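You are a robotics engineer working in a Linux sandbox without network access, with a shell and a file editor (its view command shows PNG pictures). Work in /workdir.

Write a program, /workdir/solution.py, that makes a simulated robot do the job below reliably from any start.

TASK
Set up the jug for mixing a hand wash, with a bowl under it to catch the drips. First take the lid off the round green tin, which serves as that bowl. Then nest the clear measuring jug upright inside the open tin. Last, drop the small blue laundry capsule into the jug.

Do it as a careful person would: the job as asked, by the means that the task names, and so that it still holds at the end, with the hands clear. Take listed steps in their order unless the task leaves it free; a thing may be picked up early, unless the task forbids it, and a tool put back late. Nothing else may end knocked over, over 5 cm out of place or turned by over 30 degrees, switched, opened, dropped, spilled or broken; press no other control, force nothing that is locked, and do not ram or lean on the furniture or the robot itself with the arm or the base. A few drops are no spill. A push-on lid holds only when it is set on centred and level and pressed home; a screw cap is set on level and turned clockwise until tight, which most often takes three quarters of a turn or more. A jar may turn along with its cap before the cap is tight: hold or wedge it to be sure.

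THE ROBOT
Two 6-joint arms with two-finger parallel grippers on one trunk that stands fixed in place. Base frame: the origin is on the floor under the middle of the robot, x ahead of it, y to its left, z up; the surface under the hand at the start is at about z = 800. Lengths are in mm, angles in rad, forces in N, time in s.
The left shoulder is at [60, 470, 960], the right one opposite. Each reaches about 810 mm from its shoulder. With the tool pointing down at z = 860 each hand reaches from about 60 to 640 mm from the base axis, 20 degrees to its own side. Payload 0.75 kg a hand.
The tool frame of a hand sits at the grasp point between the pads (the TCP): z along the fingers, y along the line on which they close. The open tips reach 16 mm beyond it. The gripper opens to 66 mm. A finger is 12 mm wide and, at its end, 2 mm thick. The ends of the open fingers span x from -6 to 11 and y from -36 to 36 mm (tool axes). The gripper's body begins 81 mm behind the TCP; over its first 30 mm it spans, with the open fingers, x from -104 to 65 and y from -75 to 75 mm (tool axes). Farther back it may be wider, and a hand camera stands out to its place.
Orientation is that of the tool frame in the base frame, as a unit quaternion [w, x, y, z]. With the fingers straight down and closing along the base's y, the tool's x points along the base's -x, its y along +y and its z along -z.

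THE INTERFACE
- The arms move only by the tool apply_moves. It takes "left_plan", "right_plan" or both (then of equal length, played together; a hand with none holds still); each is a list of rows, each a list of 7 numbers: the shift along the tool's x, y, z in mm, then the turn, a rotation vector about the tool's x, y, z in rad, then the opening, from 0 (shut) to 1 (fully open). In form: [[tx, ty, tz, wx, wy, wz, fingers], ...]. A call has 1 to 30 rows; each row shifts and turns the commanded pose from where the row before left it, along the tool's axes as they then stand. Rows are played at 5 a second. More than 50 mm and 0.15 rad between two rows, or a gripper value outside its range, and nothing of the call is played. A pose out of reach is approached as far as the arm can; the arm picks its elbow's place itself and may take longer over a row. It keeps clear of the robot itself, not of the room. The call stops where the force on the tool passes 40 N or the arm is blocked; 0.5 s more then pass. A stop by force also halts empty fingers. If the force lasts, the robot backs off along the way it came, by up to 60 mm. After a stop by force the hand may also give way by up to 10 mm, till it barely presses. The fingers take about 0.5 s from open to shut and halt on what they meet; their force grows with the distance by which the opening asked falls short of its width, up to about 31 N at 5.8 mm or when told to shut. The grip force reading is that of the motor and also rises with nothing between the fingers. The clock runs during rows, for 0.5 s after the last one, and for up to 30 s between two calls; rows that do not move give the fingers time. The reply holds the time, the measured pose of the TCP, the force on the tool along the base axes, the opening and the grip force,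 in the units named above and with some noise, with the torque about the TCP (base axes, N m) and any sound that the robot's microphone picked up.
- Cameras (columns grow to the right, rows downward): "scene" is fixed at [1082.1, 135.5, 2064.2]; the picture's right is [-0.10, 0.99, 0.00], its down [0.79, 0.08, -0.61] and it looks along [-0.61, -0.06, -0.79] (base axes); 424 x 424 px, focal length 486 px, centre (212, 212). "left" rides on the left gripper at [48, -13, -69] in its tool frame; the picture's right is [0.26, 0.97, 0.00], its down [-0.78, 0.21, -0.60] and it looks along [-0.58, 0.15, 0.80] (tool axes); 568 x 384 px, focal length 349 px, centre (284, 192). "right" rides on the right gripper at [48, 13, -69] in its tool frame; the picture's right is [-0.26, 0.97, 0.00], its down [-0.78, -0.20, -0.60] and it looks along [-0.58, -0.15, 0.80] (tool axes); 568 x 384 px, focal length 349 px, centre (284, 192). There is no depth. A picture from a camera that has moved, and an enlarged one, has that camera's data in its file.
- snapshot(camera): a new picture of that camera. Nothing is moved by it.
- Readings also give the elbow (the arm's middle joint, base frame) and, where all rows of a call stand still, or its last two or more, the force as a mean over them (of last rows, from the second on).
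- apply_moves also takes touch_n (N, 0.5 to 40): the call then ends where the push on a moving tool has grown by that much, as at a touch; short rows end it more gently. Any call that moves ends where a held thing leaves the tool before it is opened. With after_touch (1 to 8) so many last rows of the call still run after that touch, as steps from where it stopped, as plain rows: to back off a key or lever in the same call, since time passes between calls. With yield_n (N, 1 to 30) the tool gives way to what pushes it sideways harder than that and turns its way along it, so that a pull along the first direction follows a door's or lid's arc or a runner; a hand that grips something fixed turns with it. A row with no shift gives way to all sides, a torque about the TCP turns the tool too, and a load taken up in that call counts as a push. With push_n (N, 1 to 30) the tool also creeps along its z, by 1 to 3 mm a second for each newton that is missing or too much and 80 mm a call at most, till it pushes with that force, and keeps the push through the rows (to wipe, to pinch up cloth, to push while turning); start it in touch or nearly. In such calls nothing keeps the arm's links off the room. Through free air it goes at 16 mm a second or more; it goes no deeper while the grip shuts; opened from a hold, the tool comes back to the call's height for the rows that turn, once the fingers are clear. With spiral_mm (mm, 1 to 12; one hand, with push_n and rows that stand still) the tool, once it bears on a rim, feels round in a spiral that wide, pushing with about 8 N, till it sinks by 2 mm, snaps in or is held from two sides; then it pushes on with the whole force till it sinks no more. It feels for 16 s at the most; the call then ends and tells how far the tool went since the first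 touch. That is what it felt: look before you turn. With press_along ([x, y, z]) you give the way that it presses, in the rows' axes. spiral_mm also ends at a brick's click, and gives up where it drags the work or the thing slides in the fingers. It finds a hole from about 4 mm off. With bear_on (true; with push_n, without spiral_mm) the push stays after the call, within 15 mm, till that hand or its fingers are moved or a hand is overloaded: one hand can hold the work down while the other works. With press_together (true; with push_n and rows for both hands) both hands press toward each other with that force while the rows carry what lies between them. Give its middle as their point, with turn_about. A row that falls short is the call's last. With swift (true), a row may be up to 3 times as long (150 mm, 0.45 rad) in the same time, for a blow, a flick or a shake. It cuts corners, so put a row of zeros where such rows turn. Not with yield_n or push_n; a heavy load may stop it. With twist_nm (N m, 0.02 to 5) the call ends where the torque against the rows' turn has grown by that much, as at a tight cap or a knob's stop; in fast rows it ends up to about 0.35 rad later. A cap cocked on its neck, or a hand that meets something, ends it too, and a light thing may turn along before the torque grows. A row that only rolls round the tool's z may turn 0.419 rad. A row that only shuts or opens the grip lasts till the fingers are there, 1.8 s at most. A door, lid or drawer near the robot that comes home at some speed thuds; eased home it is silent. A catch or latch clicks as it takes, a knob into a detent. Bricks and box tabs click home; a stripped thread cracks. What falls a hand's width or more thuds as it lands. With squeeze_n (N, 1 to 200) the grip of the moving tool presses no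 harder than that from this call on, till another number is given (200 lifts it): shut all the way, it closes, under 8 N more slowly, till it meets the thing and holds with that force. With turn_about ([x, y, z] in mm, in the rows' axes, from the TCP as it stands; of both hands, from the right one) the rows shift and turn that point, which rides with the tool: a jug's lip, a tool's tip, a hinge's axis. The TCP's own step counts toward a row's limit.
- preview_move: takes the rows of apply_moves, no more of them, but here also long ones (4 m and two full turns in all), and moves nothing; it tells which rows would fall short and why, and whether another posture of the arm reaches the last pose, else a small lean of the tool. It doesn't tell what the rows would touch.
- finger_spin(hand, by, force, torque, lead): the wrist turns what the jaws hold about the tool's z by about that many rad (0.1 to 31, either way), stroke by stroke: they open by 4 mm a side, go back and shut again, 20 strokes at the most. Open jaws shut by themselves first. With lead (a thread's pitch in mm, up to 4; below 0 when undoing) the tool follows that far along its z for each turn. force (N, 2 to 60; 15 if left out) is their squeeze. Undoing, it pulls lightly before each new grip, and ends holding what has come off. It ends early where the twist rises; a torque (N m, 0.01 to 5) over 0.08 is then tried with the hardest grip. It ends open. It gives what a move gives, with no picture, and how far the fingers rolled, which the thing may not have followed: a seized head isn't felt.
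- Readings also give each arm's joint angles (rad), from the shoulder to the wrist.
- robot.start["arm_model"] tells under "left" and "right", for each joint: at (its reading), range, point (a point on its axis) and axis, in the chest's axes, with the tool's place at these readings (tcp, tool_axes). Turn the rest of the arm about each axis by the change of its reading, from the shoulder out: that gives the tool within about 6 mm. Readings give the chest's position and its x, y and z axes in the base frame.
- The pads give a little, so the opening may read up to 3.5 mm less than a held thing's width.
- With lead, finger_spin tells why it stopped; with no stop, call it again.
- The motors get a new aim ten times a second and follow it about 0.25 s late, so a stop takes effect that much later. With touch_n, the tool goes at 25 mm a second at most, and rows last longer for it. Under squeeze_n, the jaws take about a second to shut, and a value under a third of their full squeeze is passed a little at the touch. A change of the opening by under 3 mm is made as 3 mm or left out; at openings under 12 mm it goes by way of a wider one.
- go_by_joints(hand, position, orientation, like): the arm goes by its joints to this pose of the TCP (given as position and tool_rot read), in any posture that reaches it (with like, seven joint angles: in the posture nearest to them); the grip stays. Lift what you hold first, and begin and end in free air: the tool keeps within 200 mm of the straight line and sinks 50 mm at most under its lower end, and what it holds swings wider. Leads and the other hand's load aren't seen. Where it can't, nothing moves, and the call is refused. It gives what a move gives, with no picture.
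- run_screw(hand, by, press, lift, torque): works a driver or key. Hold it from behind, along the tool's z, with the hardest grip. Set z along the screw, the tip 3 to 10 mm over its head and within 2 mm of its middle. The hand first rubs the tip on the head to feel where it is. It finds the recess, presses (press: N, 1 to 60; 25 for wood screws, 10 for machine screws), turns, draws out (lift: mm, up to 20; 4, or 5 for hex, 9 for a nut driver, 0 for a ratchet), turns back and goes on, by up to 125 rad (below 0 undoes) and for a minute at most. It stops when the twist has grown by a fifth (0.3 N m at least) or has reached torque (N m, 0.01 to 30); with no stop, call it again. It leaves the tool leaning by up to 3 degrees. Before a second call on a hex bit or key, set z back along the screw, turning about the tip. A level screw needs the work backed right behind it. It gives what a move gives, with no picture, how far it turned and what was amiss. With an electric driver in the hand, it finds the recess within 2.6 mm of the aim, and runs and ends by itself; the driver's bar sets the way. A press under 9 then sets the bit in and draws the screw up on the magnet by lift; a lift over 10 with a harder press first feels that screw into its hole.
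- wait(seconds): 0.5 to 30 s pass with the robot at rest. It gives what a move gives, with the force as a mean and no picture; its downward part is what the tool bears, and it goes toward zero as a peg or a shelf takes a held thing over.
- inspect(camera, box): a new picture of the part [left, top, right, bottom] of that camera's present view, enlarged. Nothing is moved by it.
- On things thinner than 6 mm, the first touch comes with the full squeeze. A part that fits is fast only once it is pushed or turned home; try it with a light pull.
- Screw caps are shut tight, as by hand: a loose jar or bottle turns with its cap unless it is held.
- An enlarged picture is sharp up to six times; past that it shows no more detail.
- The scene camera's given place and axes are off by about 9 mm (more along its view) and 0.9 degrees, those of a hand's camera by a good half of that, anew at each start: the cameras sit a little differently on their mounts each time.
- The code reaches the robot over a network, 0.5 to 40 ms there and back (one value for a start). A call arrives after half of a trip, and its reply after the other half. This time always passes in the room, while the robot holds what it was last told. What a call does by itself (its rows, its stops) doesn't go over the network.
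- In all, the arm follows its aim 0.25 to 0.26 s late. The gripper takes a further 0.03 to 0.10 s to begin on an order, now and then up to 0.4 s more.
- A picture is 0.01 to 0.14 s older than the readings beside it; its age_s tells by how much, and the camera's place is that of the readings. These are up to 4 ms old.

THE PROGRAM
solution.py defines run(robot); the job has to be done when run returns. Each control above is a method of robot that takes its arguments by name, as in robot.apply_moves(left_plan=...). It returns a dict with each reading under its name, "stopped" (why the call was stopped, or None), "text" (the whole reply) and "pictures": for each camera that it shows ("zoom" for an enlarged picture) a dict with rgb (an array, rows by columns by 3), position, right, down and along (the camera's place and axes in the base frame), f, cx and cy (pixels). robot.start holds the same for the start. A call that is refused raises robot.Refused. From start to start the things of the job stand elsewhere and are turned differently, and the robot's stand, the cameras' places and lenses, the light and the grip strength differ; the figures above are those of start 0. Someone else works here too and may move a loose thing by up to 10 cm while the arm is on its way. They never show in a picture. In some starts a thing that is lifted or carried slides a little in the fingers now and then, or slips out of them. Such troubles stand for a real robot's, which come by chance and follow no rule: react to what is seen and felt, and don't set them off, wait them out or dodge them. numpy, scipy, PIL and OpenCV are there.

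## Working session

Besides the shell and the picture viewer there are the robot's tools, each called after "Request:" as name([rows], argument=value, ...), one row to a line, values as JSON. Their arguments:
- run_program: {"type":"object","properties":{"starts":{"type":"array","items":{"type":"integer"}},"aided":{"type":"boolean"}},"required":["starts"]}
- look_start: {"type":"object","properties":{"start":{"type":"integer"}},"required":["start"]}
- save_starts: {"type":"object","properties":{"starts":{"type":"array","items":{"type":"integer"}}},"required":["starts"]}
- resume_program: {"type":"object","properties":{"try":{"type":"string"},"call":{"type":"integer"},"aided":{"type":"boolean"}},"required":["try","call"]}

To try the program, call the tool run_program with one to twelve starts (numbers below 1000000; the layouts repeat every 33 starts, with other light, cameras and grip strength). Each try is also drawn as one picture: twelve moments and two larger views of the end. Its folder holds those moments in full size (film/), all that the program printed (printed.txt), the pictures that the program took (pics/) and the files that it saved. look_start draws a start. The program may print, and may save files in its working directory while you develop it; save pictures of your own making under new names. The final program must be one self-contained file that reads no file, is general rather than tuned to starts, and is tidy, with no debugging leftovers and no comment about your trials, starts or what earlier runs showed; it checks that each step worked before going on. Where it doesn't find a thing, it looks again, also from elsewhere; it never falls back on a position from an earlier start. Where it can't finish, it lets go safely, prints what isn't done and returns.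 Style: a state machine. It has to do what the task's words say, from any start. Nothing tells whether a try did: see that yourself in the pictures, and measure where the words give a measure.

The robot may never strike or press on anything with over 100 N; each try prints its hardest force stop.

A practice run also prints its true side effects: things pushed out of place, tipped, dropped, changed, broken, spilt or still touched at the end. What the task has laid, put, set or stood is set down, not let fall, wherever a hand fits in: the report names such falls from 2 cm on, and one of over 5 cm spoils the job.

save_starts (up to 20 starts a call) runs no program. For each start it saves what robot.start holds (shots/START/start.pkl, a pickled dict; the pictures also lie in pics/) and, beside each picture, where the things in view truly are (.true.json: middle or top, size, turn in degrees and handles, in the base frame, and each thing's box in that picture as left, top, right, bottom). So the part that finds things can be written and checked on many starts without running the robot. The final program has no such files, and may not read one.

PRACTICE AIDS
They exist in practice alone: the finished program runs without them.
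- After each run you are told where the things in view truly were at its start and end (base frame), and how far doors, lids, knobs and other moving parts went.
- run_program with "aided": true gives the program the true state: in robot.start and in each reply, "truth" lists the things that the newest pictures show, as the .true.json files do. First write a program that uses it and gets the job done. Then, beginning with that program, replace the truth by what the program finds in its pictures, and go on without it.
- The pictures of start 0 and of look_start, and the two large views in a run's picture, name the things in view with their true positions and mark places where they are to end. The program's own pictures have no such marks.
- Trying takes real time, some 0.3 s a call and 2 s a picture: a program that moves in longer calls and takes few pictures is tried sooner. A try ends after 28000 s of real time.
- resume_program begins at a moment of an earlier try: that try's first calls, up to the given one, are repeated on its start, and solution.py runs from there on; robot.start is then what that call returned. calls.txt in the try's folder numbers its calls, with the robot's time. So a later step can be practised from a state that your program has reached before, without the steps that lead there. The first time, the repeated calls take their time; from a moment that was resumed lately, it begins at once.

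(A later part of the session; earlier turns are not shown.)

```bash
cd /workdir && cat src/30_vision.py src/35_shapes.py
```

```text
# ---------------------------------------------------------------- pictures

@dataclass(frozen=True)
class Edge:
    """A kind of outline: its colour channel, its profile and a contrast that counts as strong."""
    channel: str
    profile: str        # "fall" or "rise" from the inside outward, "ridge", or "any" of these
    contrast: float
    clear: bool = False     # of clear plastic, which does not show against white


GREEN_INSIDE = Edge("green", "fall", 0.10)
GREEN_OUTSIDE = Edge("green", "rise", 0.10)
BLUE_INSIDE = Edge("blue", "fall", 0.15)
DARK_INSIDE = Edge("light", "rise", 0.15)
THIN_LINE = Edge("light", "ridge", 0.05)
METAL_RIM = Edge("light", "any", 0.15)
CLEAR_RIM = Edge("light", "ridge", 0.05, clear=True)
FAINT_RIM = Edge("light", "any", 0.08, clear=True)
HAZE_INSIDE = Edge("light", "fall", 0.06, clear=True)
ORIENTATIONS = 16
BATCH = 1500        # positions that are scored at a time


class View:
    """A picture with its camera's pose; valid marks the pixels that no arm hides."""

    def __init__(self, picture, pose=None):
        self.rgb = picture["rgb"]
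        self.pose = pose or given_pose(picture)
        self.f = picture["f"]
        self.centre = np.array([picture["cx"], picture["cy"]]) - 0.5
        self.size = np.array(self.rgb.shape[1::-1])
        self.valid = np.ones(self.rgb.shape[:2], np.uint8)
        r, g, b = cv2.split(cv2.GaussianBlur(self.rgb.astype(np.float32), (0, 0), 0.7))
        blue = np.min([g - r, 2.5 * (g - r) - 0.8 * (b - r), 0.7 * (b - r) + b - g], 0).clip(0) / (g + 20)
        self.channels = {"light": np.log((r + g + b) / 3 + 30),
                         "green": np.maximum(g - np.maximum(r, b), 0) / (g + 20),
                         "blue": cv2.morphologyEx(blue, cv2.MORPH_CLOSE, disc(7))}
        self.white = cv2.morphologyEx((r + g + b) / 3, cv2.MORPH_OPEN, disc(7)) > 145

    def project(self, points):
        local = (points - self.pose.position) @ self.pose.axes
        return self.centre + self.f * local[..., :2] / np.maximum(local[..., 2:], 3.0)

    def scale(self, point):
        """Pixels per millimetre at a point."""
        return self.f / max((point - self.pose.position) @ self.pose.axes[:, 2], 30.0)

    def on_level(self, pixels, z):
        """Where the rays through these pixels meet a level plane."""
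        slopes = (pixels - self.centre) / self.f
        rays = slopes @ self.pose.axes[:, :2].T + self.pose.axes[:, 2]
        return self.pose.position + rays * (z - self.pose.position[2]) / np.minimum(rays[..., 2:], -0.02)

    def sees(self, pixels, clear=False):
        inside = ((pixels > 2) & (pixels < self.size - 3)).all(-1)
        u, v = np.moveaxis(np.where(inside[..., None], pixels + 0.5, 0).astype(np.int32), -1, 0)
        return inside & (self.valid[v, u] > 0) & ~(clear & self.white[v, u])

    def hide(self, points, margin):
        """Mark the convex outline of these points as hidden."""
        hull = cv2.convexHull(np.clip(self.project(points), -2e4, 2e4).astype(np.int32))
        cv2.fillConvexPoly(self.valid, hull, 0)
        cv2.polylines(self.valid, [hull], True, 0, 2 * margin + 1)

    def sample(self, channel, pixels):
        rows = pixels.reshape(len(pixels), -1, 2).astype(np.float32)
        return cv2.remap(self.channels[channel], rows, None, cv2.INTER_LINEAR,
                         borderMode=cv2.BORDER_REPLICATE).reshape(pixels.shape[:-1])

    @lru_cache(maxsize=10)
    def edge_maps(self, edge, width, tolerance):
        """For each outward direction, how sharp (0 to 255) such an edge is within tolerance of each pixel."""
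        u, v = np.meshgrid(*[np.arange(-width - 7, width + 8, dtype=np.float32)] * 2)
        maps = np.empty((ORIENTATIONS, *self.valid.shape), np.uint8)
        for i in range(ORIENTATIONS // 2):
            c, s, _ = heading(2 * np.pi * i / ORIENTATIONS)
            bands = []
            for shift in (-width, 0, width):
                kernel = np.exp(-(u * c + v * s - shift) ** 2 / 0.8 - (v * c - u * s) ** 2 / 12)
                bands.append(cv2.filter2D(self.channels[edge.channel], -1, kernel / kernel.sum()))
            for j, ordered in ((i, bands), (i + ORIENTATIONS // 2, bands[::-1])):
                maps[j] = cv2.dilate(255 * sharpness(edge_strength(edge, *ordered)), disc(tolerance))
        return maps


def disc(radius):
    return cv2.getStructuringElement(cv2.MORPH_ELLIPSE, (2 * radius + 1,) * 2)


def given_pose(picture):
    axes = np.stack([picture[name] for name in ("right", "down", "along")], -1)
    return Pose(np.array(picture["position"], float), Rotation.from_matrix(axes).as_matrix())


def edge_strength(edge, inner, middle, outer):
    fall = inner - outer
    ridge = middle - (inner + outer) / 2
    if edge.profile == "ridge":
        strength = ridge - 0.3 * abs(fall)
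    elif edge.profile == "any":
        strength = np.maximum(abs(fall), 2 * ridge + 0.5 * abs(fall))
    else:
        strength = fall if edge.profile == "fall" else -fall
    return np.maximum(strength, 0) / edge.contrast


def sharpness(strength):
    return strength ** 2 / (strength ** 2 + 0.5)


# ---------------------------------------------------------------- fitting shapes

@dataclass
class Curve:
    """Points of an outline in a thing's own axes; seen from the eye it runs anticlockwise."""
    edge: Edge
    points: np.ndarray
    tangents: np.ndarray
    weight: object = 1.0        # of each point; 0 where the thing hides it


@dataclass
class Sighting:
    """A fitted pose, the clear part of the outline in view, and the part of it in view."""
    pose: Pose
    support: float
    seen: float
    covariance: np.ndarray

    @property
    def merit(self):
        return self.support * min(self.seen + 0.3, 1)


def trace(view, curve, position, axes):
    """A curve's points in the base frame, their pixels and the outward normals there."""
    points = curve.points @ axes.T + position[..., None, :]
    pixels = view.project(points)
    along = unit(view.project(points + curve.tangents @ axes.T) - pixels)
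    return points, pixels, along[..., ::-1] * (-1, 1)


def edge_width(view, curve, points):
    """Half the width, in pixels, over which this curve's profile is read."""
    if curve.edge.profile != "ridge":
        return 2
    return int(np.clip(round(1.5 * view.scale(points.reshape(-1, 3).mean(0))), 2, 6))


def scores(view, shape, positions, axes, tolerance):
    """How well a shape's outline meets the picture's edges at each of these positions."""
    if len(positions) > BATCH:
        return np.concatenate([scores(view, shape, positions[i:i + BATCH], axes, tolerance)
                               for i in range(0, len(positions), BATCH)])
    total, weights, whole = 0.0, 0.0, 0.0
    for curve in shape((view.pose.position - positions) @ axes):
        points, pixels, normals = trace(view, curve, positions, axes)
        seen = view.sees(pixels, curve.edge.clear)
        u, v = np.moveaxis(np.where(seen[..., None], pixels + 0.5, 0).astype(np.int32), -1, 0)
        bins = np.round(bearing(normals) * ORIENTATIONS / (2 * np.pi)).astype(np.int32) % ORIENTATIONS
        maps = view.edge_maps(curve.edge, edge_width(view, curve, points), tolerance)
        total = total + (maps[bins, v, u] * seen * curve.weight).sum(-1)
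        weights = weights + (seen * curve.weight).sum(-1)
        whole = whole + (np.ones(seen.shape) * curve.weight).sum(-1)
    return total / 255 / (weights + 0.25 * (whole - weights))


def search(view, shape, guess, radius, heights=(0.0,), count=3):
    """The most promising distinct positions of a shape within a radius of a guessed pose."""
    scale = view.scale(guess.position + 60 * UP)
    step = max(radius / 36, 2.5 / scale)
    ticks = np.arange(-radius, radius + step, step)
    shifts = lattice(ticks, ticks, heights)
    positions = guess.position + shifts[norm(flat(shifts)) <= radius + step]
    score = scores(view, shape, positions, guess.axes, int(np.clip(0.55 * step * scale + 0.3, 1, 6)))
    return [Pose(positions[i], guess.axes) for i in peaks(positions, score, count, 14.0)]


def peaks(positions, score, count, spacing):
    """The indices of the best scores above zero whose positions lie apart."""
    found = []
    while len(found) < count and score.max(initial=0) > 0:
        found.append(np.argmax(score))
        score = np.where(norm(flat(positions - positions[found[-1]])) < spacing, 0, score)
    return found


def nearest_edges(view, curve, pose, spread):
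    """For a curve's points: offset to the best edge along the normal, its sharpness, and Jacobian."""
    points, pixels, normals = trace(view, curve, pose.position, pose.axes)
    width = edge_width(view, curve, points)
    reach = np.ceil(2.5 * spread)
    offsets = np.arange(-reach - width, reach + width + 0.25, 0.5)
    across = pixels[:, None] + offsets[:, None] * normals[:, None]
    along = (normals[:, ::-1] * (1, -1))[:, None]
    profile = np.mean([view.sample(curve.edge.channel, across + k * along)
                       for k in (-3, -1.5, 0, 1.5, 3)], 0)
    k = 2 * width
    strength = edge_strength(curve.edge, profile[:, :-2 * k], profile[:, k:-k], profile[:, 2 * k:])
    offsets = offsets[k + 1:-k - 1]
    before, here, after = strength[:, :-2], strength[:, 1:-1], strength[:, 2:]
    merit = (here >= before) * (here >= after) * sharpness(here) * here ** 0.3
    best = np.argmax(merit * np.exp(-0.5 * (offsets / (1.3 * spread)) ** 2), 1)
    found = sharpness(here[np.arange(len(best)), best]) * (merit.max(1) > 0)
    gradient = np.stack([((view.project(points + 0.1 * e) - pixels) * normals).sum(-1) / 0.1
                         for e in np.eye(3)], -1)
    jacobian = np.hstack([gradient, np.cross(points - pose.position, gradient)])
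    weight = curve.weight * np.ones(len(points))
    return offsets[best], found, jacobian, weight * view.sees(pixels, curve.edge.clear), weight


def fit(view, shape, pose, sigma, prior=None, spreads=(10, 8, 6, 6, 4, 4, 2.5, 2.5, 1.5, 1.5)):
    """Pull a shape onto the picture's edges; sigma is the leeway about the prior (shift, turn)."""
    prior = prior or pose
    stiffness = np.diag(1 / np.square(sigma))
    for spread in spreads:
        curves = shape(pose.inverse().apply(view.pose.position))
        offset, found, jacobian, seen, weight = map(
            np.concatenate, zip(*(nearest_edges(view, c, pose, spread) for c in curves)))
        noise = np.hypot(0.8, 0.25 * norm(jacobian[:, :3]))
        pull = np.r_[prior.position - pose.position, turn_vector(prior.axes @ pose.axes.T)]
        step = np.zeros(6)
        for _ in range(4):
            misfit = (offset - jacobian @ step) / np.maximum(0.5 * spread, noise)
            trust = seen * found / (1 + misfit ** 2) / noise ** 2
            normal = (jacobian.T * trust) @ jacobian + stiffness
            step = np.linalg.solve(normal, (jacobian.T * trust) @ offset + stiffness @ pull)
        pose = Pose(pose.position + step[:3], turn(step[3:]) @ pose.axes)
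    close = np.exp(-((offset - jacobian @ step) / (2 * noise)) ** 4)
    return Sighting(pose, float((seen * found * close).sum() / max(seen.sum(), 1.0)),
                    float(seen.sum() / weight.sum()), np.linalg.inv(normal))


# ---------------------------------------------------------------- the things' shapes
# A shape gives the curves that an eye at a place in the thing's own axes sees. The origin
# is the middle of the thing's foot; the jug's x points to its handle.

TABLE = 800.0
TIN_RADIUS, TIN_HEIGHT, TIN_FLOOR = 73.3, 60.0, 4.0
LID_RADIUS, LID_EDGE, LID_HEIGHT, LID_SEAT = 75.6, 12.5, 17.0, 46.0
KNOB_RADIUS, KNOB_HEIGHT = 10.1, 29.7
JUG_RIM, JUG_FOOT, JUG_HEIGHT = 58.8, 49.0, 144.0
JUG_WALL = ((46.4, -1.0), (56.3, JUG_HEIGHT))       # rim and foot stand out from it
SPOUT_LENGTH, SPOUT_ANGLE = 11.6, 0.31
HANDLE_BAR, HANDLE_HALF, HANDLE_HEIGHT = 96.0, np.array([5.4, 10.4, 0.0]), 134.0
CAPSULE_HALF, CAPSULE_ROUNDING = np.array([21.4, 18.8, 10.2]), 8.5


def ring(count):
    return (np.arange(count) + 0.5) * 2 * np.pi / count


def circle(edge, radius, z, angles, weight=1.0):
    radial = heading(angles)
    points = radial * np.asarray(radius)[..., None] + UP * np.asarray(z)[..., None]
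    return Curve(edge, points, np.cross(UP, radial), weight)


def facing_limit(eye, low, high):
    """Cosine of the angle from the eye's bearing up to which a cone's wall faces it."""
    radius = low[0] + (high[0] - low[0]) * (eye[..., 2] - low[1]) / (high[1] - low[1])
    return (radius / np.maximum(norm(eye[..., :2]), 1e-6))[..., None]


def facing(eye, low, high, angles):
    return np.cos(angles - bearing(eye)[..., None]) > facing_limit(eye, low, high)


def cone_sides(edge, eye, low, high, count, weight=1.0):
    """The two straight sides of a cone between rings given as (radius, z)."""
    limit = facing_limit(eye, low, high)
    sign = np.repeat([1.0, -1.0], count)
    s = np.tile(np.linspace(0.1, 0.85, count), 2)[:, None]
    radial = heading(bearing(eye)[..., None] + sign * np.arccos(np.clip(limit, -1, 1)))
    foot, top = radial * low[0] + UP * low[1], radial * high[0] + UP * high[1]
    return Curve(edge, foot + s * (top - foot), sign[:, None] * unit(top - foot), weight * (limit < 0.75))


def cone_ends(edge, eye, low, high, count, weight=1.0):
    """The round parts of a cone's outline: its foot in front, its top behind."""
    front = facing(eye, low, high, ring(count))
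    return circle(edge, np.where(front, low[0], high[0]), np.where(front, low[1], high[1]),
                  ring(count), weight)


def knob_outline(eye):
    return cone_ends(GREEN_OUTSIDE, eye, (KNOB_RADIUS, KNOB_HEIGHT - 1), (KNOB_RADIUS, KNOB_HEIGHT + 1), 16, 0.7)


def lid_shape(eye):
    return [cone_ends(GREEN_INSIDE, eye, (LID_RADIUS, 0), (LID_RADIUS, LID_EDGE), 56), knob_outline(eye)]


def seated_lid_shape(eye):
    """The lid with the tin under it."""
    low, high = (TIN_RADIUS, -LID_SEAT), (LID_RADIUS, LID_EDGE)
    return [cone_ends(GREEN_INSIDE, eye, low, high, 56), cone_sides(GREEN_INSIDE, eye, low, high, 3),
            knob_outline(eye)]


def through_mouth(eye, points):
    """Whether points inside the tin are seen through its mouth."""
    rays = eye[..., None, :] - points
    return norm(flat(points + rays * (TIN_HEIGHT - points[..., 2:]) / rays[..., 2:])) < TIN_RADIUS - 3


def open_tin_shape(eye):
    angles = ring(56)
    wall = facing(eye, (TIN_RADIUS + 30, 0), (TIN_RADIUS + 30, 1), angles)
    floor = circle(THIN_LINE, TIN_RADIUS - 1.2, TIN_FLOOR, angles)
    return [circle(METAL_RIM, TIN_RADIUS, TIN_HEIGHT, angles, 1.0 * ~wall),
            circle(GREEN_OUTSIDE, TIN_RADIUS, TIN_HEIGHT - 1.6, angles, 1.0 * wall),
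            circle(GREEN_INSIDE, TIN_RADIUS, 0.0, angles, 1.0 * wall),
            replace(floor, weight=0.5 * through_mouth(eye, floor.points))]


def jug_rim(angles):
    spout = SPOUT_LENGTH * np.exp(-(wrap(angles - np.pi) / SPOUT_ANGLE) ** 2)
    return heading(angles) * (JUG_RIM + spout)[:, None] + UP * JUG_HEIGHT


def jug_foot_shape(eye, count=56):
    return [circle(HAZE_INSIDE, JUG_FOOT, 2.0, ring(count))]


def jug_body(eye):
    return jug_foot_shape(eye, 28) + [cone_sides(HAZE_INSIDE, eye, *JUG_WALL, 5, 0.5)]


def jug_top_shape(eye):
    """The jug's rim and the top of its handle."""
    rim = jug_rim(ring(64))
    side = np.repeat([1.0, -1.0], 4)
    handle = np.c_[np.tile([64, 71, 78, 85], 2), side * HANDLE_HALF[1], np.full(8, HANDLE_HEIGHT)]
    return [Curve(CLEAR_RIM, rim, unit(jug_rim(ring(64) + 0.01) - rim)),
            Curve(HAZE_INSIDE, handle, side[:, None] * (-1.0, 0, 0))]


def round_jug_shape(eye):
    """The jug without what tells its yaw."""
    return [circle(CLEAR_RIM, JUG_RIM, JUG_HEIGHT, ring(56))] + jug_body(eye)


def jug_shape(eye):
    return jug_top_shape(eye) + jug_body(eye)


def foreshortened(curve, eye):
    """A curve whose points count by the length that they seem to have."""
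    return replace(curve, weight=curve.weight * norm(np.cross(curve.tangents, unit(eye[..., None, :] - curve.points))))


def tipped_body_shape(eye, rim=circle(FAINT_RIM, JUG_RIM, JUG_HEIGHT, ring(32))):
    """The jug from any side, without what tells its yaw."""
    inside = facing_limit(eye, *JUG_WALL) > 0.8
    foot = circle(HAZE_INSIDE, *JUG_WALL[0], ring(28), 1.3 * (inside | facing(eye, *JUG_WALL, ring(28))))
    return [foreshortened(curve, eye) for curve in (rim, foot, cone_sides(HAZE_INSIDE, eye, *JUG_WALL, 10, 1.5))]


def tipped_jug_shape(eye):
    sign = np.repeat([1.0, -1.0], 8)
    outward = heading(bearing(eye)[..., None] + sign * np.pi / 2)
    bar = np.tile(np.linspace((HANDLE_BAR - 1.2, 0, 48), (HANDLE_BAR + 1.2, 0, 116), 8), (2, 1))
    handle = Curve(HAZE_INSIDE, bar + HANDLE_HALF * unit(HANDLE_HALF * outward), sign[:, None] * UP)
    rim, bridge = jug_top_shape(eye)
    return (tipped_body_shape(eye, replace(rim, edge=FAINT_RIM, weight=0.5))
            + [foreshortened(handle, eye), replace(bridge, weight=1.0 * (unit(eye - bar[-1])[..., 2:] > 0.8))])


def round_box_shape(half, eye):
    radius = 1.1 * half[:2].mean()
    return [cone_ends(BLUE_INSIDE, eye, (radius, 6.0), (radius, 2 * half[2] - 6), 20)]


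def box_shape(half, eye):
    """The outline of a box with rounded edges."""
    slide = np.tile([-0.8, -0.4, 0, 0.4, 0.8, 1, 1, 1], 4)[:, None]
    face = np.repeat(np.arange(4), 8) * np.pi / 2
    outward = heading(face + np.tile([0, 0, 0, 0, 0, 1, 2, 3], 4) * np.pi / 8)
    core = half - CAPSULE_ROUNDING
    waist = (heading(face) + slide * heading(face + np.pi / 2)) * core + UP * half[2]
    tangents = np.cross(UP, outward)
    normals = unit(np.cross(tangents, eye[..., None, :] - waist - CAPSULE_ROUNDING * outward))
    points = waist + CAPSULE_ROUNDING * normals + UP * core * np.sign(normals)
    return [Curve(BLUE_INSIDE, points, tangents)]


def reframed(shape, frame, eye):
    """A shape in other axes, whose pose is given in its own."""
    return [replace(curve, points=(curve.points - frame.position) @ frame.axes,
                    tangents=curve.tangents @ frame.axes) for curve in shape(frame.apply(eye))]


def nested_shape(jug_in_tin, eye):
    """The jug with the tin around it."""
    return jug_top_shape(eye) + reframed(open_tin_shape, jug_in_tin, eye)


def fingers_shape(gap, camera):
    """The outline of the fingers, in tool axes that are shifted to the hand's camera."""
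    back = np.linspace(3, 42, 14)[:, None]
    outer, inner = np.array([0.196, 0.469, -1.0]), np.array([-0.372, 0.105, -1.0])
    tip = np.array([0, gap / 2 + 0.17, TIP_LENGTH])
    lines = [((7.77, 0.88, 0) + back[:12] * outer, -outer), ((-2.25, 0, 0) + back * inner, inner),
             (np.linspace((-0.75, 0, 0), (6.25, 0, 0), 5), np.array([-1.0, 0, 0]))]
    curves = [Curve(DARK_INSIDE, (tip + points) * (1, sign, 1) - camera, sign * tangent * (1, sign, 1))
              for sign in (1, -1) for points, tangent in lines]
    return lambda eye: curves
```

```bash
cd /workdir && cat src/37_things.py src/40_hand.py
```

```text
# ---------------------------------------------------------------- things

def beads(count, radius, z, size):
    """A level ring of spheres."""
    return np.c_[radius * heading(ring(count)) + z * UP, np.full(count, size)]


@dataclass(frozen=True, eq=False)
class Kind:
    """What a thing looks like, and spheres along its edges that stand for its bulk."""
    name: str
    spheres: np.ndarray
    shape: object
    round_shape: object = None      # the same from all sides, for things whose yaw matters
    yaws: object = ()
    held_shape: object = None       # what shows of it in the fingers
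    foot: float = 0.0               # height of its foot above the table
    tilts: tuple = ()               # in which it may rest, if it does not stand level
    slant: float = 0.0              # of the line of sight that shows it best

    @property
    def radius(self):
        return (norm(self.spheres[:, :2]) + self.spheres[:, 3]).max()

    @property
    def foot_radius(self):
        low = self.spheres[self.spheres[:, 2] <= self.spheres[:, 3]]
        return (norm(low[:, :2]) + low[:, 3]).max(initial=CAPSULE_HALF[0])

    @property
    def height(self):
        return (self.spheres[:, 2] + self.spheres[:, 3]).max()


def capsule_kind(half):
    """The capsule with these half sizes, the last of them upright."""
    corners = lattice((-1, 1), (-1, 1), 1) * (half - 9) + half * UP
    return Kind("capsule", np.c_[corners, np.full(4, 10.0)], partial(box_shape, half),
                partial(round_box_shape, half), ring(24)[:12])


LID = Kind("lid", np.vstack([beads(20, LID_RADIUS - 8, 8, 8), beads(6, 35, 8, 8), (0, 0, 23, 11)]),
           lid_shape, held_shape=lid_shape)
SEATED_LID = replace(LID, shape=seated_lid_shape, foot=LID_SEAT)
TIN = Kind("tin", beads(28, TIN_RADIUS - 3, TIN_HEIGHT - 3, 4), open_tin_shape, slant=0.5)
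JUG = Kind("jug", np.vstack([np.c_[jug_rim(ring(30)), np.full(30, 2.0)], beads(14, JUG_FOOT - 3, 3, 3),
                             [(74, 0, 130, 10), (91, 0, 128, 10), (92, 0, 86, 10), (92, 0, 44, 10)]]),
           jug_shape, round_jug_shape, ring(36), jug_foot_shape)
TIPPED_LID = replace(LID, tilts=(0.0, 0.25, 0.5, 0.75))
TIPPED_JUG = replace(JUG, shape=tipped_jug_shape, round_shape=tipped_body_shape, tilts=tuple(np.arange(8) / 4))
CAPSULES = tuple(capsule_kind(CAPSULE_HALF[order]) for order in ([0, 1, 2], [0, 2, 1], [1, 2, 0]))


@dataclass(frozen=True)
class Thing:
    kind: Kind
    pose: Pose

    @property
    def position(self):
        return self.pose.position

    @property
    def cylinders(self):
        """Upright cylinders (x, y, top, radius) that stand for the thing as an obstacle."""
        radii = self.kind.spheres[:, 3:]
        return np.c_[self.pose.apply(self.kind.spheres[:, :3]) + radii * UP, radii]


def leeway(kind, tilt, spin=1e-4):
    """How freely a fit may shift, tilt and spin a thing."""
    tilt, spin = (0.02, 0.3) if kind in CAPSULES else (2 * tilt, 2 * tilt) if kind.tilts else (tilt, spin)
    return [30.0, 30.0, 10.0, tilt, tilt, spin]


def best_of(sightings, least_support, least_seen):
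    good = [s for s in sightings if s.support > least_support and s.seen > least_seen]
    return max(good, key=lambda sighting: sighting.merit, default=None)


def best_guess(view, shape, poses, shifts, tolerance):
    """Of these poses with each of these shifts, the one that meets the picture best."""
    score = np.array([scores(view, shape, pose.position + shifts, pose.axes, tolerance) for pose in poses])
    i, j = np.unravel_index(np.argmax(score), score.shape)
    return poses[i].shifted(shifts[j])


def fit_any_yaw(view, kind, pose):
    sighting = fit(view, kind.round_shape or kind.shape, pose, leeway(kind, 0.08))
    if kind.round_shape is None:
        return sighting
    ticks = np.linspace(-12, 12, 11) if kind in CAPSULES else 0.0
    turned = [sighting.pose @ Pose(np.zeros(3), about(2, yaw)) for yaw in kind.yaws]
    pose = best_guess(view, kind.shape, turned, lattice(ticks, ticks, 0.0), 3 if kind.tilts else 1)
    return fit(view, kind.shape, pose, leeway(kind, 0.08, 0.3))


def locate(view, kind, place, radius):
    """A clear sighting of a thing that stands within a radius of a place."""
    guess = Pose(flat(place) + (TABLE + kind.foot) * UP)
    sightings = []
    for pose in search(view, kind.round_shape or kind.shape, guess, radius, (-9, -1, 7, 15, 23)):
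        sighting = fit_any_yaw(view, kind, pose)
        shift = sighting.pose.position - guess.position
        stands = kind in CAPSULES or (-18 < shift[2] < 28 and sighting.pose.tilt < 0.16)
        if stands and norm(flat(shift)) < 1.3 * radius:
            sightings.append(sighting)
    return best_of(sightings, 0.63, 0.25)


def tipped_guesses(view, kind, place, radius):
    """The most promising poses of a thing that lies, leans or is propped up near a place."""
    ticks = np.arange(-radius, radius + 1, 10.0)
    shifts = lattice(ticks, ticks, (0.0, 28.0, 56.0))
    shifts = shifts[norm(flat(shifts)) <= radius]
    poses, merits = [], []
    for tilt in kind.tilts:
        for azimuth in ring(1 + int(28 * np.sin(tilt))):
            axes = about(2, azimuth) @ about(0, tilt)
            lowest = (kind.spheres[:, :3] @ axes[2] - kind.spheres[:, 3]).min()
            positions = flat(place - axes[:, 2] * kind.height / 2) + (TABLE - lowest) * UP + shifts
            score = scores(view, kind.round_shape or kind.shape, positions, axes, 5)
            poses.append(Pose(positions[np.argmax(score)], axes))
            merits.append(score.max())
    return [poses[i] for i in np.argsort(merits)[-12:]]


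def locate_tipped(views, kind, place, radius):
    """A sighting of a thing that does not stand level, on which several views agree."""
    sightings = []
    for view in views:
        for guess in tipped_guesses(view, kind, place, radius):
            pose = fit_any_yaw(view, kind, guess).pose
            fits = [fit(other, kind.shape, pose, [2.0] * 3 + [0.015] * 3) for other in views]
            sightings.append(replace(best_of(fits, -1, -1), support=min(f.support for f in fits),
                                     seen=min(f.seen for f in fits)))
    return best_of(sightings, 0.55, 0.3)


def locate_nested(view, jug, tin):
    """A clear sighting of the jug standing upright in a tin that has this pose."""
    ticks = np.arange(-22.0, 23.0, 2.0)
    shifts = lattice(ticks, ticks, (0.0, 3.0, 6.0))
    poses = [tin @ Pose(TIN_FLOOR * UP, about(2, jug.pose.yaw + yaw)) for yaw in np.linspace(-0.6, 0.6, 11)]
    guess = best_guess(view, jug_top_shape, poses, shifts[norm(shifts) < 23], 1)
    return best_of([fit(view, jug_top_shape, guess, [10.0, 10.0, 2.0, 0.02, 0.02, 0.3])], 0.48, 0.3)


def track(view, thing, radius):
    """A clear sighting of a thing within a radius of where it is expected."""
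    kind = thing.kind
    heights = np.linspace(-0.5, 0.5, 5) * min(radius, 30)
    guesses = [thing.pose] + search(view, kind.shape, thing.pose, radius, heights, count=2)
    sightings = [fit(view, kind.shape, pose, leeway(kind, 0.04), thing.pose) for pose in guesses]
    return best_of([s for s in sightings if norm(s.pose.position - thing.position) < radius], 0.43, 0.12)


def track_held(view, kind, tool, grasp):
    """A clear sighting of a held thing, which may have slid and swivelled between the pads."""
    view, shape, unmoved = copy(view), partial(reframed, kind.held_shape, grasp), Pose(np.zeros(3))
    view.pose = tool.inverse() @ view.pose
    slides = lattice(np.arange(-6, 7, 2), np.arange(-6, 7, 3), np.arange(-4, 39, 3))
    swivels = [Pose(np.zeros(3), about(1, angle)) for angle in np.linspace(-0.5, 0.5, 17)]
    sightings = []
    for guess in (unmoved, best_guess(view, shape, swivels, slides, 4)):
        slip = fit(view, shape, guess, [1.0, 0.5, 4.0, 0.025, 0.04, 0.05], unmoved)
        if (abs(slip.pose.position - 17 * UP) < (10, 5, 27)).all():
            sightings.append(replace(slip, pose=tool @ slip.pose @ grasp.inverse()))
    return best_of(sightings, 0.5, 0.15)


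def blue_in(view, jug):
    """Whether something of the capsule's colour and size lies on the jug's floor, in any pose."""
    offsets = lattice(np.arange(-70, 71, 2), np.arange(-70, 71, 2), 15)
    pixels = view.project(jug.pose.apply(offsets))
    blue = view.sees(pixels) & (view.sample("blue", pixels) > BLUE_INSIDE.contrast)
    inside = (blue & (norm(flat(offsets)) < JUG_FOOT)).sum()
    return 4 * inside > 450 and inside > 0.7 * blue.sum()


# ---------------------------------------------------------------- hands

# Corners of a finger in tool axes; y counts from its pad.
FINGER_CORNERS = np.array(
    [(x, y, z) for xs, ys, z in (((-2.3, 7.8), (0, 1), 16), ((-21, 20), (24,), -36),
                                 ((-26, 25), (6, 28), -52), ((-24, 27), (7, 28), -63))
     for x in xs for y in ys], float)


def eased(steps):
    """Fractions up to 1, at most 1/steps apart, and closer at both ends."""
    n = int(steps) + (3 if steps > 1.5 else 1)
    speed = np.minimum(np.minimum(np.arange(1, n + 1), np.arange(n, 0, -1)), 3)
    return (np.cumsum(speed) / speed.sum())[:, None]


class Hand(Arm):
    """An arm with its camera. It learns by how much its wrist's joints are off their readings."""

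    def __init__(self, link, side):
        super().__init__(link, side)
        self.given_mount = self.reading.inverse() @ given_pose(link.robot.start["pictures"][side])
        self.mount = self.given_mount
        self.offsets = np.zeros(3)
        self.offset_covariance = np.diag([0.04, 0.03, 0.055]) ** 2
        self.mishaps = []           # poses in which a step failed; plans avoid them

    def wrist_joints(self, q):
        """The axes of the wrist's three joints, as columns."""
        forearm = self.forearm_axes(q)
        return np.stack([forearm[..., 2], forearm[..., 1], (forearm @ about(1, q[..., 4]))[..., 2]], -1)

    def pose(self, q):
        """The tool's true pose at these angles."""
        return self.reading_at(q).turned(turn(self.wrist_joints(q) @ self.offsets))

    def solve(self, pose):
        """The angles at which the tool truly has this pose."""
        return self.angles_for(pose.turned(turn(-self.wrist_joints(self.angles_for(pose)) @ self.offsets)))

    @property
    def tool(self):
        return self.pose(self.angles)

    def line(self, start, end, step=20.0):
        """The angles along a straight move that eases in and out."""
        shift, twist = end.position - start.position, turn_vector(end.axes @ start.axes.T)
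        s = eased(max(norm(shift) / step, norm(twist) / min(0.1, step / 150)))
        return self.solve(start.shifted(s * shift).turned(turn(s * twist)))

    def arc(self, start, end, step=35.0):
        """The angles along a move in which all joints turn evenly."""
        poses = self.pose(np.linspace(start, end, 9))
        pieces = poses[:-1].inverse() @ poses[1:]
        steps = max(norm(pieces.position).sum() / step, norm(turn_vector(pieces.axes)).sum() / 0.125)
        return start + eased(steps) * (end - start)

    def move(self, pose, step=20.0):
        path = self.line(self.tool, pose, step)
        if not self.reaches(path[-1], 1.0) or abs(np.diff(np.vstack([self.angles, path]), axis=0)).max() > 0.5:
            raise Setback(f"the {self.side} arm is at the end of its reach")
        self.follow(path)

    def calibrate(self):
        """Find where the camera sits from the outline of the fingers. Tells whether it was clear."""
        camera = Pose(self.given_mount.position)
        view = View(self.link.picture(self.side), self.given_mount)
        fingers = fit(view, fingers_shape(self.gap, camera.position), camera,
                      [4.0] * 3 + [0.006] * 3, spreads=(30, 30, 20, 12, 8, 4, 2, 2))
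        if fingers.support > 0.75:
            self.mount = camera @ fingers.pose.inverse() @ self.given_mount
        return fingers.support > 0.75

    def look(self):
        view = View(self.link.picture(self.side), self.tool @ self.mount)
        for sign in (1, -1):
            view.hide(self.tool.apply((FINGER_CORNERS + (0, self.gap / 2, 0)) * (1, sign, 1)), 4)
        return view

    def level_by(self, view, sighting):
        """Learn from the apparent tilt of a thing, unless it truly leans; correct view and sighting."""
        tool, joints = self.tool, self.wrist_joints(self.angles)
        tilt = turn_vector(swing(sighting.pose.axes[:, 2], UP))[:2]
        covariance = self.offset_covariance + np.eye(3) * 0.003 ** 2
        noise = 3 * sighting.covariance[3:5, 3:5] + np.eye(2) * 0.008 ** 2
        spread = joints[:2] @ covariance @ joints[:2].T + noise
        if tilt @ np.linalg.solve(spread, tilt) < 4.0 ** 2:
            gain = covariance @ joints[:2].T @ np.linalg.inv(spread)
            self.offsets = self.offsets + gain @ tilt
            self.offset_covariance = covariance - gain @ joints[:2] @ covariance
            correction = self.tool @ tool.inverse()
            view.pose, sighting.pose = correction @ view.pose, correction @ sighting.pose
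```

```bash
cd /workdir && cat src/45_paths.py src/50_plans.py
```

```text
# ---------------------------------------------------------------- clear paths

# Spheres (x, y, z, radius) that cover the hand, in tool axes; a finger's y counts from its pad.
BODY_SPHERES = np.array(
    [(x, y, -91, 16) for x in (-5, 13) for y in (-62, -37, -12, 12, 37, 62)]
    + [(52, 13, -85, 15), (52, -13, -85, 15), (-88, 0, -121, 28), (-60, 0, -132, 24),
       (0, 0, -125, 36), (0, 0, -165, 34), (0, 0, -200, 36)], float)
FINGER_SPHERES = np.array(
    [(2.5, 1, 10, 5), (2.5, 4, -4, 8), (-4, 9, -20, 10), (9, 9, -20, 10), (-10, 14, -38, 13),
     (13, 14, -38, 13), (-14, 16, -57, 15), (17, 16, -57, 15)], float)
PATH_CLEARANCE = 30.0
SMALL_THINGS = (0.0, 0.0, TABLE + 45, 3000.0)       # a layer in which anything may lie
ALL_THINGS = (0.0, 0.0, TABLE + 150, 3000.0)


def hand_spheres(gap):
    finger = FINGER_SPHERES + (0, gap / 2, 0, 0)
    return np.vstack([BODY_SPHERES, finger, finger * (1, -1, 1, 1)])


def cylinder_gap(centres, radii, cylinders):
    """Least distance from spheres to upright cylinders (x, y, top, radius)."""
    x, y, z = np.moveaxis(centres, -1, 0).astype(np.float32, order="C")
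    least = np.full(x.shape, np.inf, np.float32)
    for cx, cy, top, radius in np.asarray(cylinders, np.float32):
        beside, above = np.sqrt((x - cx) ** 2 + (y - cy) ** 2) - radius, z - top
        outside = np.sqrt(np.maximum(beside, 0) ** 2 + np.maximum(above, 0) ** 2)
        least = np.minimum(least, outside + np.minimum(np.maximum(beside, above), 0))
    return (least - radii).min(-1)


def clearance(hand, q, riding, cylinders):
    """For rows of angles, the room between cylinders and an arm with spheres riding on its tool."""
    elbow, wrist = hand.elbow(q)[:, None], hand.wrist(q)[:, None]
    s = np.linspace(0, 1, 8, endpoint=False)[:, None]
    centres = [hand.pose(q)[:, None].apply(riding[:, :3]),
               elbow + s * (wrist - elbow), elbow + s[:5] * (hand.shoulder - elbow)]
    return cylinder_gap(np.hstack(centres), np.r_[riding[:, 3], np.full(8, 32.0), np.full(5, 45.0)], cylinders)


def ascent(hand, pose, height, step):
    """Angles from a pose straight up to a height, drawing in only where the reach demands it."""
    start, rise = hand.solve(pose), height - pose.position[2]
    if rise < 1:
        return start[None]
    shifts = eased(rise / step) * rise * UP
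    lines = hand.wrist(start) + shifts - hand.shoulder
    most = np.sqrt(np.maximum(max(hand.reach, hand.stretch(start)) ** 2 - lines[:, 2] ** 2, 150.0 ** 2))
    shifts -= unit(flat(lines)) * np.maximum(norm(flat(lines)) - most, 0)[:, None]
    return np.vstack([start, hand.solve(Pose(pose.position + shifts, np.tile(pose.axes, (len(shifts), 1, 1))))])


def route(hand, start, end, cylinders, riding, step=35.0):
    """Angles that lead from pose to pose over the things in the way, and the least room on it."""
    options = []
    for height in min(start.position[2], end.position[2]) + np.arange(0, 281, 35):
        up, down = ascent(hand, start, height, 0.7 * step), ascent(hand, end, height, 0.7 * step)[::-1]
        across = hand.arc(up[-1], down[0], step)
        path = np.vstack([up, across, down[1:]])
        room = clearance(hand, path, riding, cylinders)
        between = room[len(up) - 1:len(up) + len(across)].min()
        if between >= PATH_CLEARANCE:
            return path[1:], room.min()
        options.append((between + room.min(), path[1:], room.min()))
    return max(options, key=lambda option: option[0])[1:]


# ---------------------------------------------------------------- planning

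PAD_X = 2.5                 # the pads' middle lies this far along the tool's x
CARRY_HEIGHT = 95.0         # of a carried thing's foot above the table
HAND_CLEARANCE = 12.0
DROP_GAP = 50.0
HOVER = 34.0                # from this height over a thing, the fingertips are steered by the camera


@dataclass(frozen=True)
class Grip:
    """The ways to hold a kind of thing."""
    grasps: Pose            # of the tool, in the thing's axes
    costs: np.ndarray
    depth: float            # how far the fingertips reach down past the thing's top
    open_gap: float
    held_gaps: tuple        # the opening reads between these while it is held
    squeeze: float
    tolerance: tuple        # of the aim: along the pads, across them and in height


def pinch(contact, axes, depth):
    """Tool poses that have a point between the pads, at this depth along the tool's z."""
    return Pose(contact - axes @ (PAD_X, 0, depth), axes)


def knob_grip():
    yaw, lean = grid(ring(24), np.linspace(-0.6, 0.45, 8))
    return Grip(pinch(KNOB_HEIGHT * UP, tool_axes(yaw, lean), 6.0), 4 * (lean + 0.1) ** 2,
                22.0, 56.0, (14.0, 24.0), 200.0, (3.0, 4.0, 3.0))


def rim_grip():
    """A pinch of the jug's wall, away from its handle and its spout.

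    The more the flat fingers lean, the less deep they fit along the curved wall.
    """
    away = np.linspace(0.6, 2.35, 11)
    azimuth, side, lean = grid(np.r_[away, -away], (1.0, -1.0), np.linspace(-0.68, 0.16, 15))
    taper, yaw = (JUG_RIM - JUG_FOOT) / JUG_HEIGHT, azimuth - side * np.pi / 2
    depth = np.interp(lean, (-0.68, -0.56, -0.4), (27.0, 35.0, 44.0))[:, None]
    ahead = np.interp(lean, (-0.68, -0.4, 0.16), (14.0, 10.0, -5.0))[:, None]
    tips = heading(azimuth) * (JUG_RIM - depth * taper) + (JUG_HEIGHT - depth) * UP - ahead * heading(yaw)
    costs = (np.where(lean > -0.2, 10, 3) * (lean + 0.2) ** 2 + 25 * np.minimum(lean + 0.45, 0) ** 2
             + 0.6 * (abs(azimuth) - 1.6) ** 2)
    return Grip(pinch(tips, tool_axes(yaw, lean, -side * taper), TIP_LENGTH), costs,
                44.0, 44.0, (0.8, 14.0), 200.0, (6.0, 3.0, 4.0))


def capsule_grip(kind):
    yaw, lean = grid(ring(32) - np.pi / 32, np.linspace(-0.9, 0.3, 9))
    costs = 2.5 * (lean + 0.1) ** 2 + 0.25 * wrap(4 * yaw) ** 2 + 0.2 * np.sin(yaw) ** 2
    grasps = pinch((0.4 * kind.height + 3) * UP, tool_axes(yaw, lean), 9.5)
    return Grip(grasps, costs, 24.0, 60.0, (10.0, 52.0), 8.0, (4.0, 5.0, 3.0))


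GRIPS = {LID: knob_grip(), SEATED_LID: knob_grip(), JUG: rim_grip(),
         **{kind: capsule_grip(kind) for kind in CAPSULES}}


@dataclass(frozen=True)
class Plan:
    """Which hand takes a thing how, and the pose in which the thing is to be let go."""
    hand: Hand
    thing: Thing
    grasp: Pose
    goal: Pose
    cost: float

    @property
    def grip(self):
        return GRIPS[self.thing.kind]


def cheapest(plans):
    return min(filter(None, plans), key=lambda plan: plan.cost, default=None)


def effort(hand, tools, rise, gap, cylinders, slack):
    """What it costs a hand to take these poses and rise from them; infinite where it can't."""
    low, high = hand.solve(tools), hand.solve(tools.shifted(rise * UP))
    able = hand.reaches(low, slack) & hand.reaches(high, slack)
    q = low[able]
    room = np.minimum(clearance(hand, q, hand_spheres(gap), cylinders),
                      clearance(hand, q, BODY_SPHERES, [(0, 0, TABLE + 5, 3000)]))
    strain = np.maximum(hand.stretch(high[able]) - hand.reach + 50, 0) / 50
    twist = np.maximum(abs(q[:, 5]) - 2.5, 0) + np.maximum(abs(q[:, 3]) - 0.8, 0)
    costs = np.full(len(able), np.inf)
    costs[able] = np.where(room < HAND_CLEARANCE * (1 - 0.7 * slack), np.inf,
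                           strain ** 2 + twist + 3 * np.maximum(1 - room / 45, 0) ** 2)
    for tool in hand.mishaps:
        alike = (tools.axes * tool.axes).sum((-1, -2)) > 1 + 2 * np.cos(0.6)
        costs += 2 * (alike & (norm(flat(tools.position - tool.position)) < 40))
    return costs


def picking_costs(hand, thing, cylinders, rise, slack):
    grip = GRIPS[thing.kind]
    return grip.costs + effort(hand, thing.pose @ grip.grasps, rise, grip.open_gap, cylinders, slack)


def ranked(costs, count):
    return np.argsort(costs)[:min(np.isfinite(costs).sum(), count)]


def carried(pose):
    return Pose(flat(pose.position) + (TABLE + CARRY_HEIGHT) * UP, about(2, pose.yaw))


def loaded_spheres(kind, grasp):
    """The spheres of a hand that holds a thing."""
    load = np.c_[grasp.inverse().apply(kind.spheres[:, :3]), kind.spheres[:, 3]]
    return np.vstack([hand_spheres(np.mean(GRIPS[kind].held_gaps)), load])


def can_carry(plan, cylinders):
    """Whether the hand can take the thing straight to its goal."""
    path = plan.hand.line(carried(plan.thing.pose) @ plan.grasp, carried(plan.goal) @ plan.grasp)
    riding = loaded_spheres(plan.thing.kind, plan.grasp)
    return (abs(np.diff(path, axis=0)).max(initial=0) < 0.3 and plan.hand.reaches(path, 0.6).all()
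            and clearance(plan.hand, path, riding, cylinders).min() > HAND_CLEARANCE)


def crowding(kind, cylinders, goals):
    """What it costs to stand a thing in these poses, near others."""
    room = cylinder_gap(goals[:, None].apply(kind.spheres[:, :3]), kind.spheres[:, 3], cylinders)
    return np.where(room < 22, np.inf, np.maximum(1 - room / 60, 0))


def plan_move(hand, thing, spot, cylinders, slack, goal_costs=None):
    """The best way for a hand to stand a thing upright on a spot."""
    grip, spot = GRIPS[thing.kind], np.array(spot)
    goal_costs = goal_costs or partial(crowding, thing.kind, cylinders)
    if norm(spot - hand.shoulder) > hand.reach + hand.last:
        return None
    rise = max(TABLE + CARRY_HEIGHT - thing.position[2], grip.depth + HOVER)
    picking = picking_costs(hand, thing, cylinders, rise, slack)
    index, extra = grid(ranked(picking, 600), np.linspace(-1.2, 1.2, 9))
    if len(index) == 0:
        return None
    swept = bearing(spot - hand.shoulder) - bearing(thing.position - hand.shoulder) + extra
    goals = Pose(np.tile(spot, (len(index), 1)), about(2, thing.pose.yaw + swept))
    grasps = grip.grasps[index]
    costs = (picking[index] + 0.3 * swept ** 2 + goal_costs(goals)
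             + effort(hand, goals @ grasps, CARRY_HEIGHT, grip.open_gap, cylinders, slack))
    costs[abs(hand.solve(goals @ grasps) - hand.solve(thing.pose @ grasps)).max(-1) > np.pi] = np.inf
    plans = (Plan(hand, thing, grasps[i], goals[i], costs[i]) for i in ranked(costs, 20))
    return next((plan for plan in plans if can_carry(plan, cylinders)), None)


def above_mouth(tool):
    """The pose from which the tool goes into the jug's mouth."""
    return (tool @ Pose(-30 * UP)).shifted(30 * UP)


def viewpoint(hand, view, tool, jug, riding):
    """The pose near one in the jug's mouth from which the camera sees most of the jug past its load."""
    view = copy(view)
    offsets = lattice((-10.0, 20.0, 50.0, 80.0), (-70.0, -45.0, 45.0, 70.0), (-65.0, -90.0, -120.0))
    poses = tool @ Pose(offsets, np.tile(np.eye(3), (len(offsets), 1, 1)))
    rims = jug.pose.apply(np.vstack([jug_rim(ring(28)), TIN.spheres[:, :3]]))
    q = hand.solve(poses)
    costs = 0.002 * norm(offsets) + ~hand.reaches(q) + 2 * (clearance(hand, q, riding, jug.cylinders) < 32)
    for i in range(len(costs)):
        view.pose = poses[i] @ hand.mount
        costs[i] -= view.sees(view.project(rims)).mean()
    return poses[np.argmin(costs)]


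def drop_pose(hand, jug, slack):
    """The best pose of the tool in the jug's mouth, and its cost."""
    yaw, lean, depth = grid(ring(24), np.linspace(-0.9, 0.0, 10), (12.0, 0.0, -10.0))
    tools = jug.pose @ pinch((JUG_HEIGHT - depth)[:, None] * UP, tool_axes(yaw, lean), 9.5)
    costs = (2 * (lean + 0.35) ** 2 + 0.06 * (12 - depth) + 0.05 * hand.solve(tools)[:, 5] ** 2
             + effort(hand, tools, 30.0, DROP_GAP, jug.cylinders, slack))
    return tools[np.argmin(costs)], costs.min()


def plan_drop(hand, capsule, jug, cylinders, slack):
    """The best way for a hand to bring the capsule into the jug's mouth."""
    grip = GRIPS[capsule.kind]
    tool, cost = drop_pose(hand, jug, slack)
    costs = cost + picking_costs(hand, capsule, cylinders, grip.depth + HOVER, slack)
    for i in ranked(costs, 10):
        start, end = (capsule.pose @ grip.grasps[i]).shifted(20 * UP), above_mouth(tool)
        if route(hand, start, end, cylinders, hand_spheres(grip.open_gap))[1] > HAND_CLEARANCE * (1 - 0.7 * slack):
            return Plan(hand, capsule, grip.grasps[i], tool @ grip.grasps[i].inverse(), costs[i])
    return None
```

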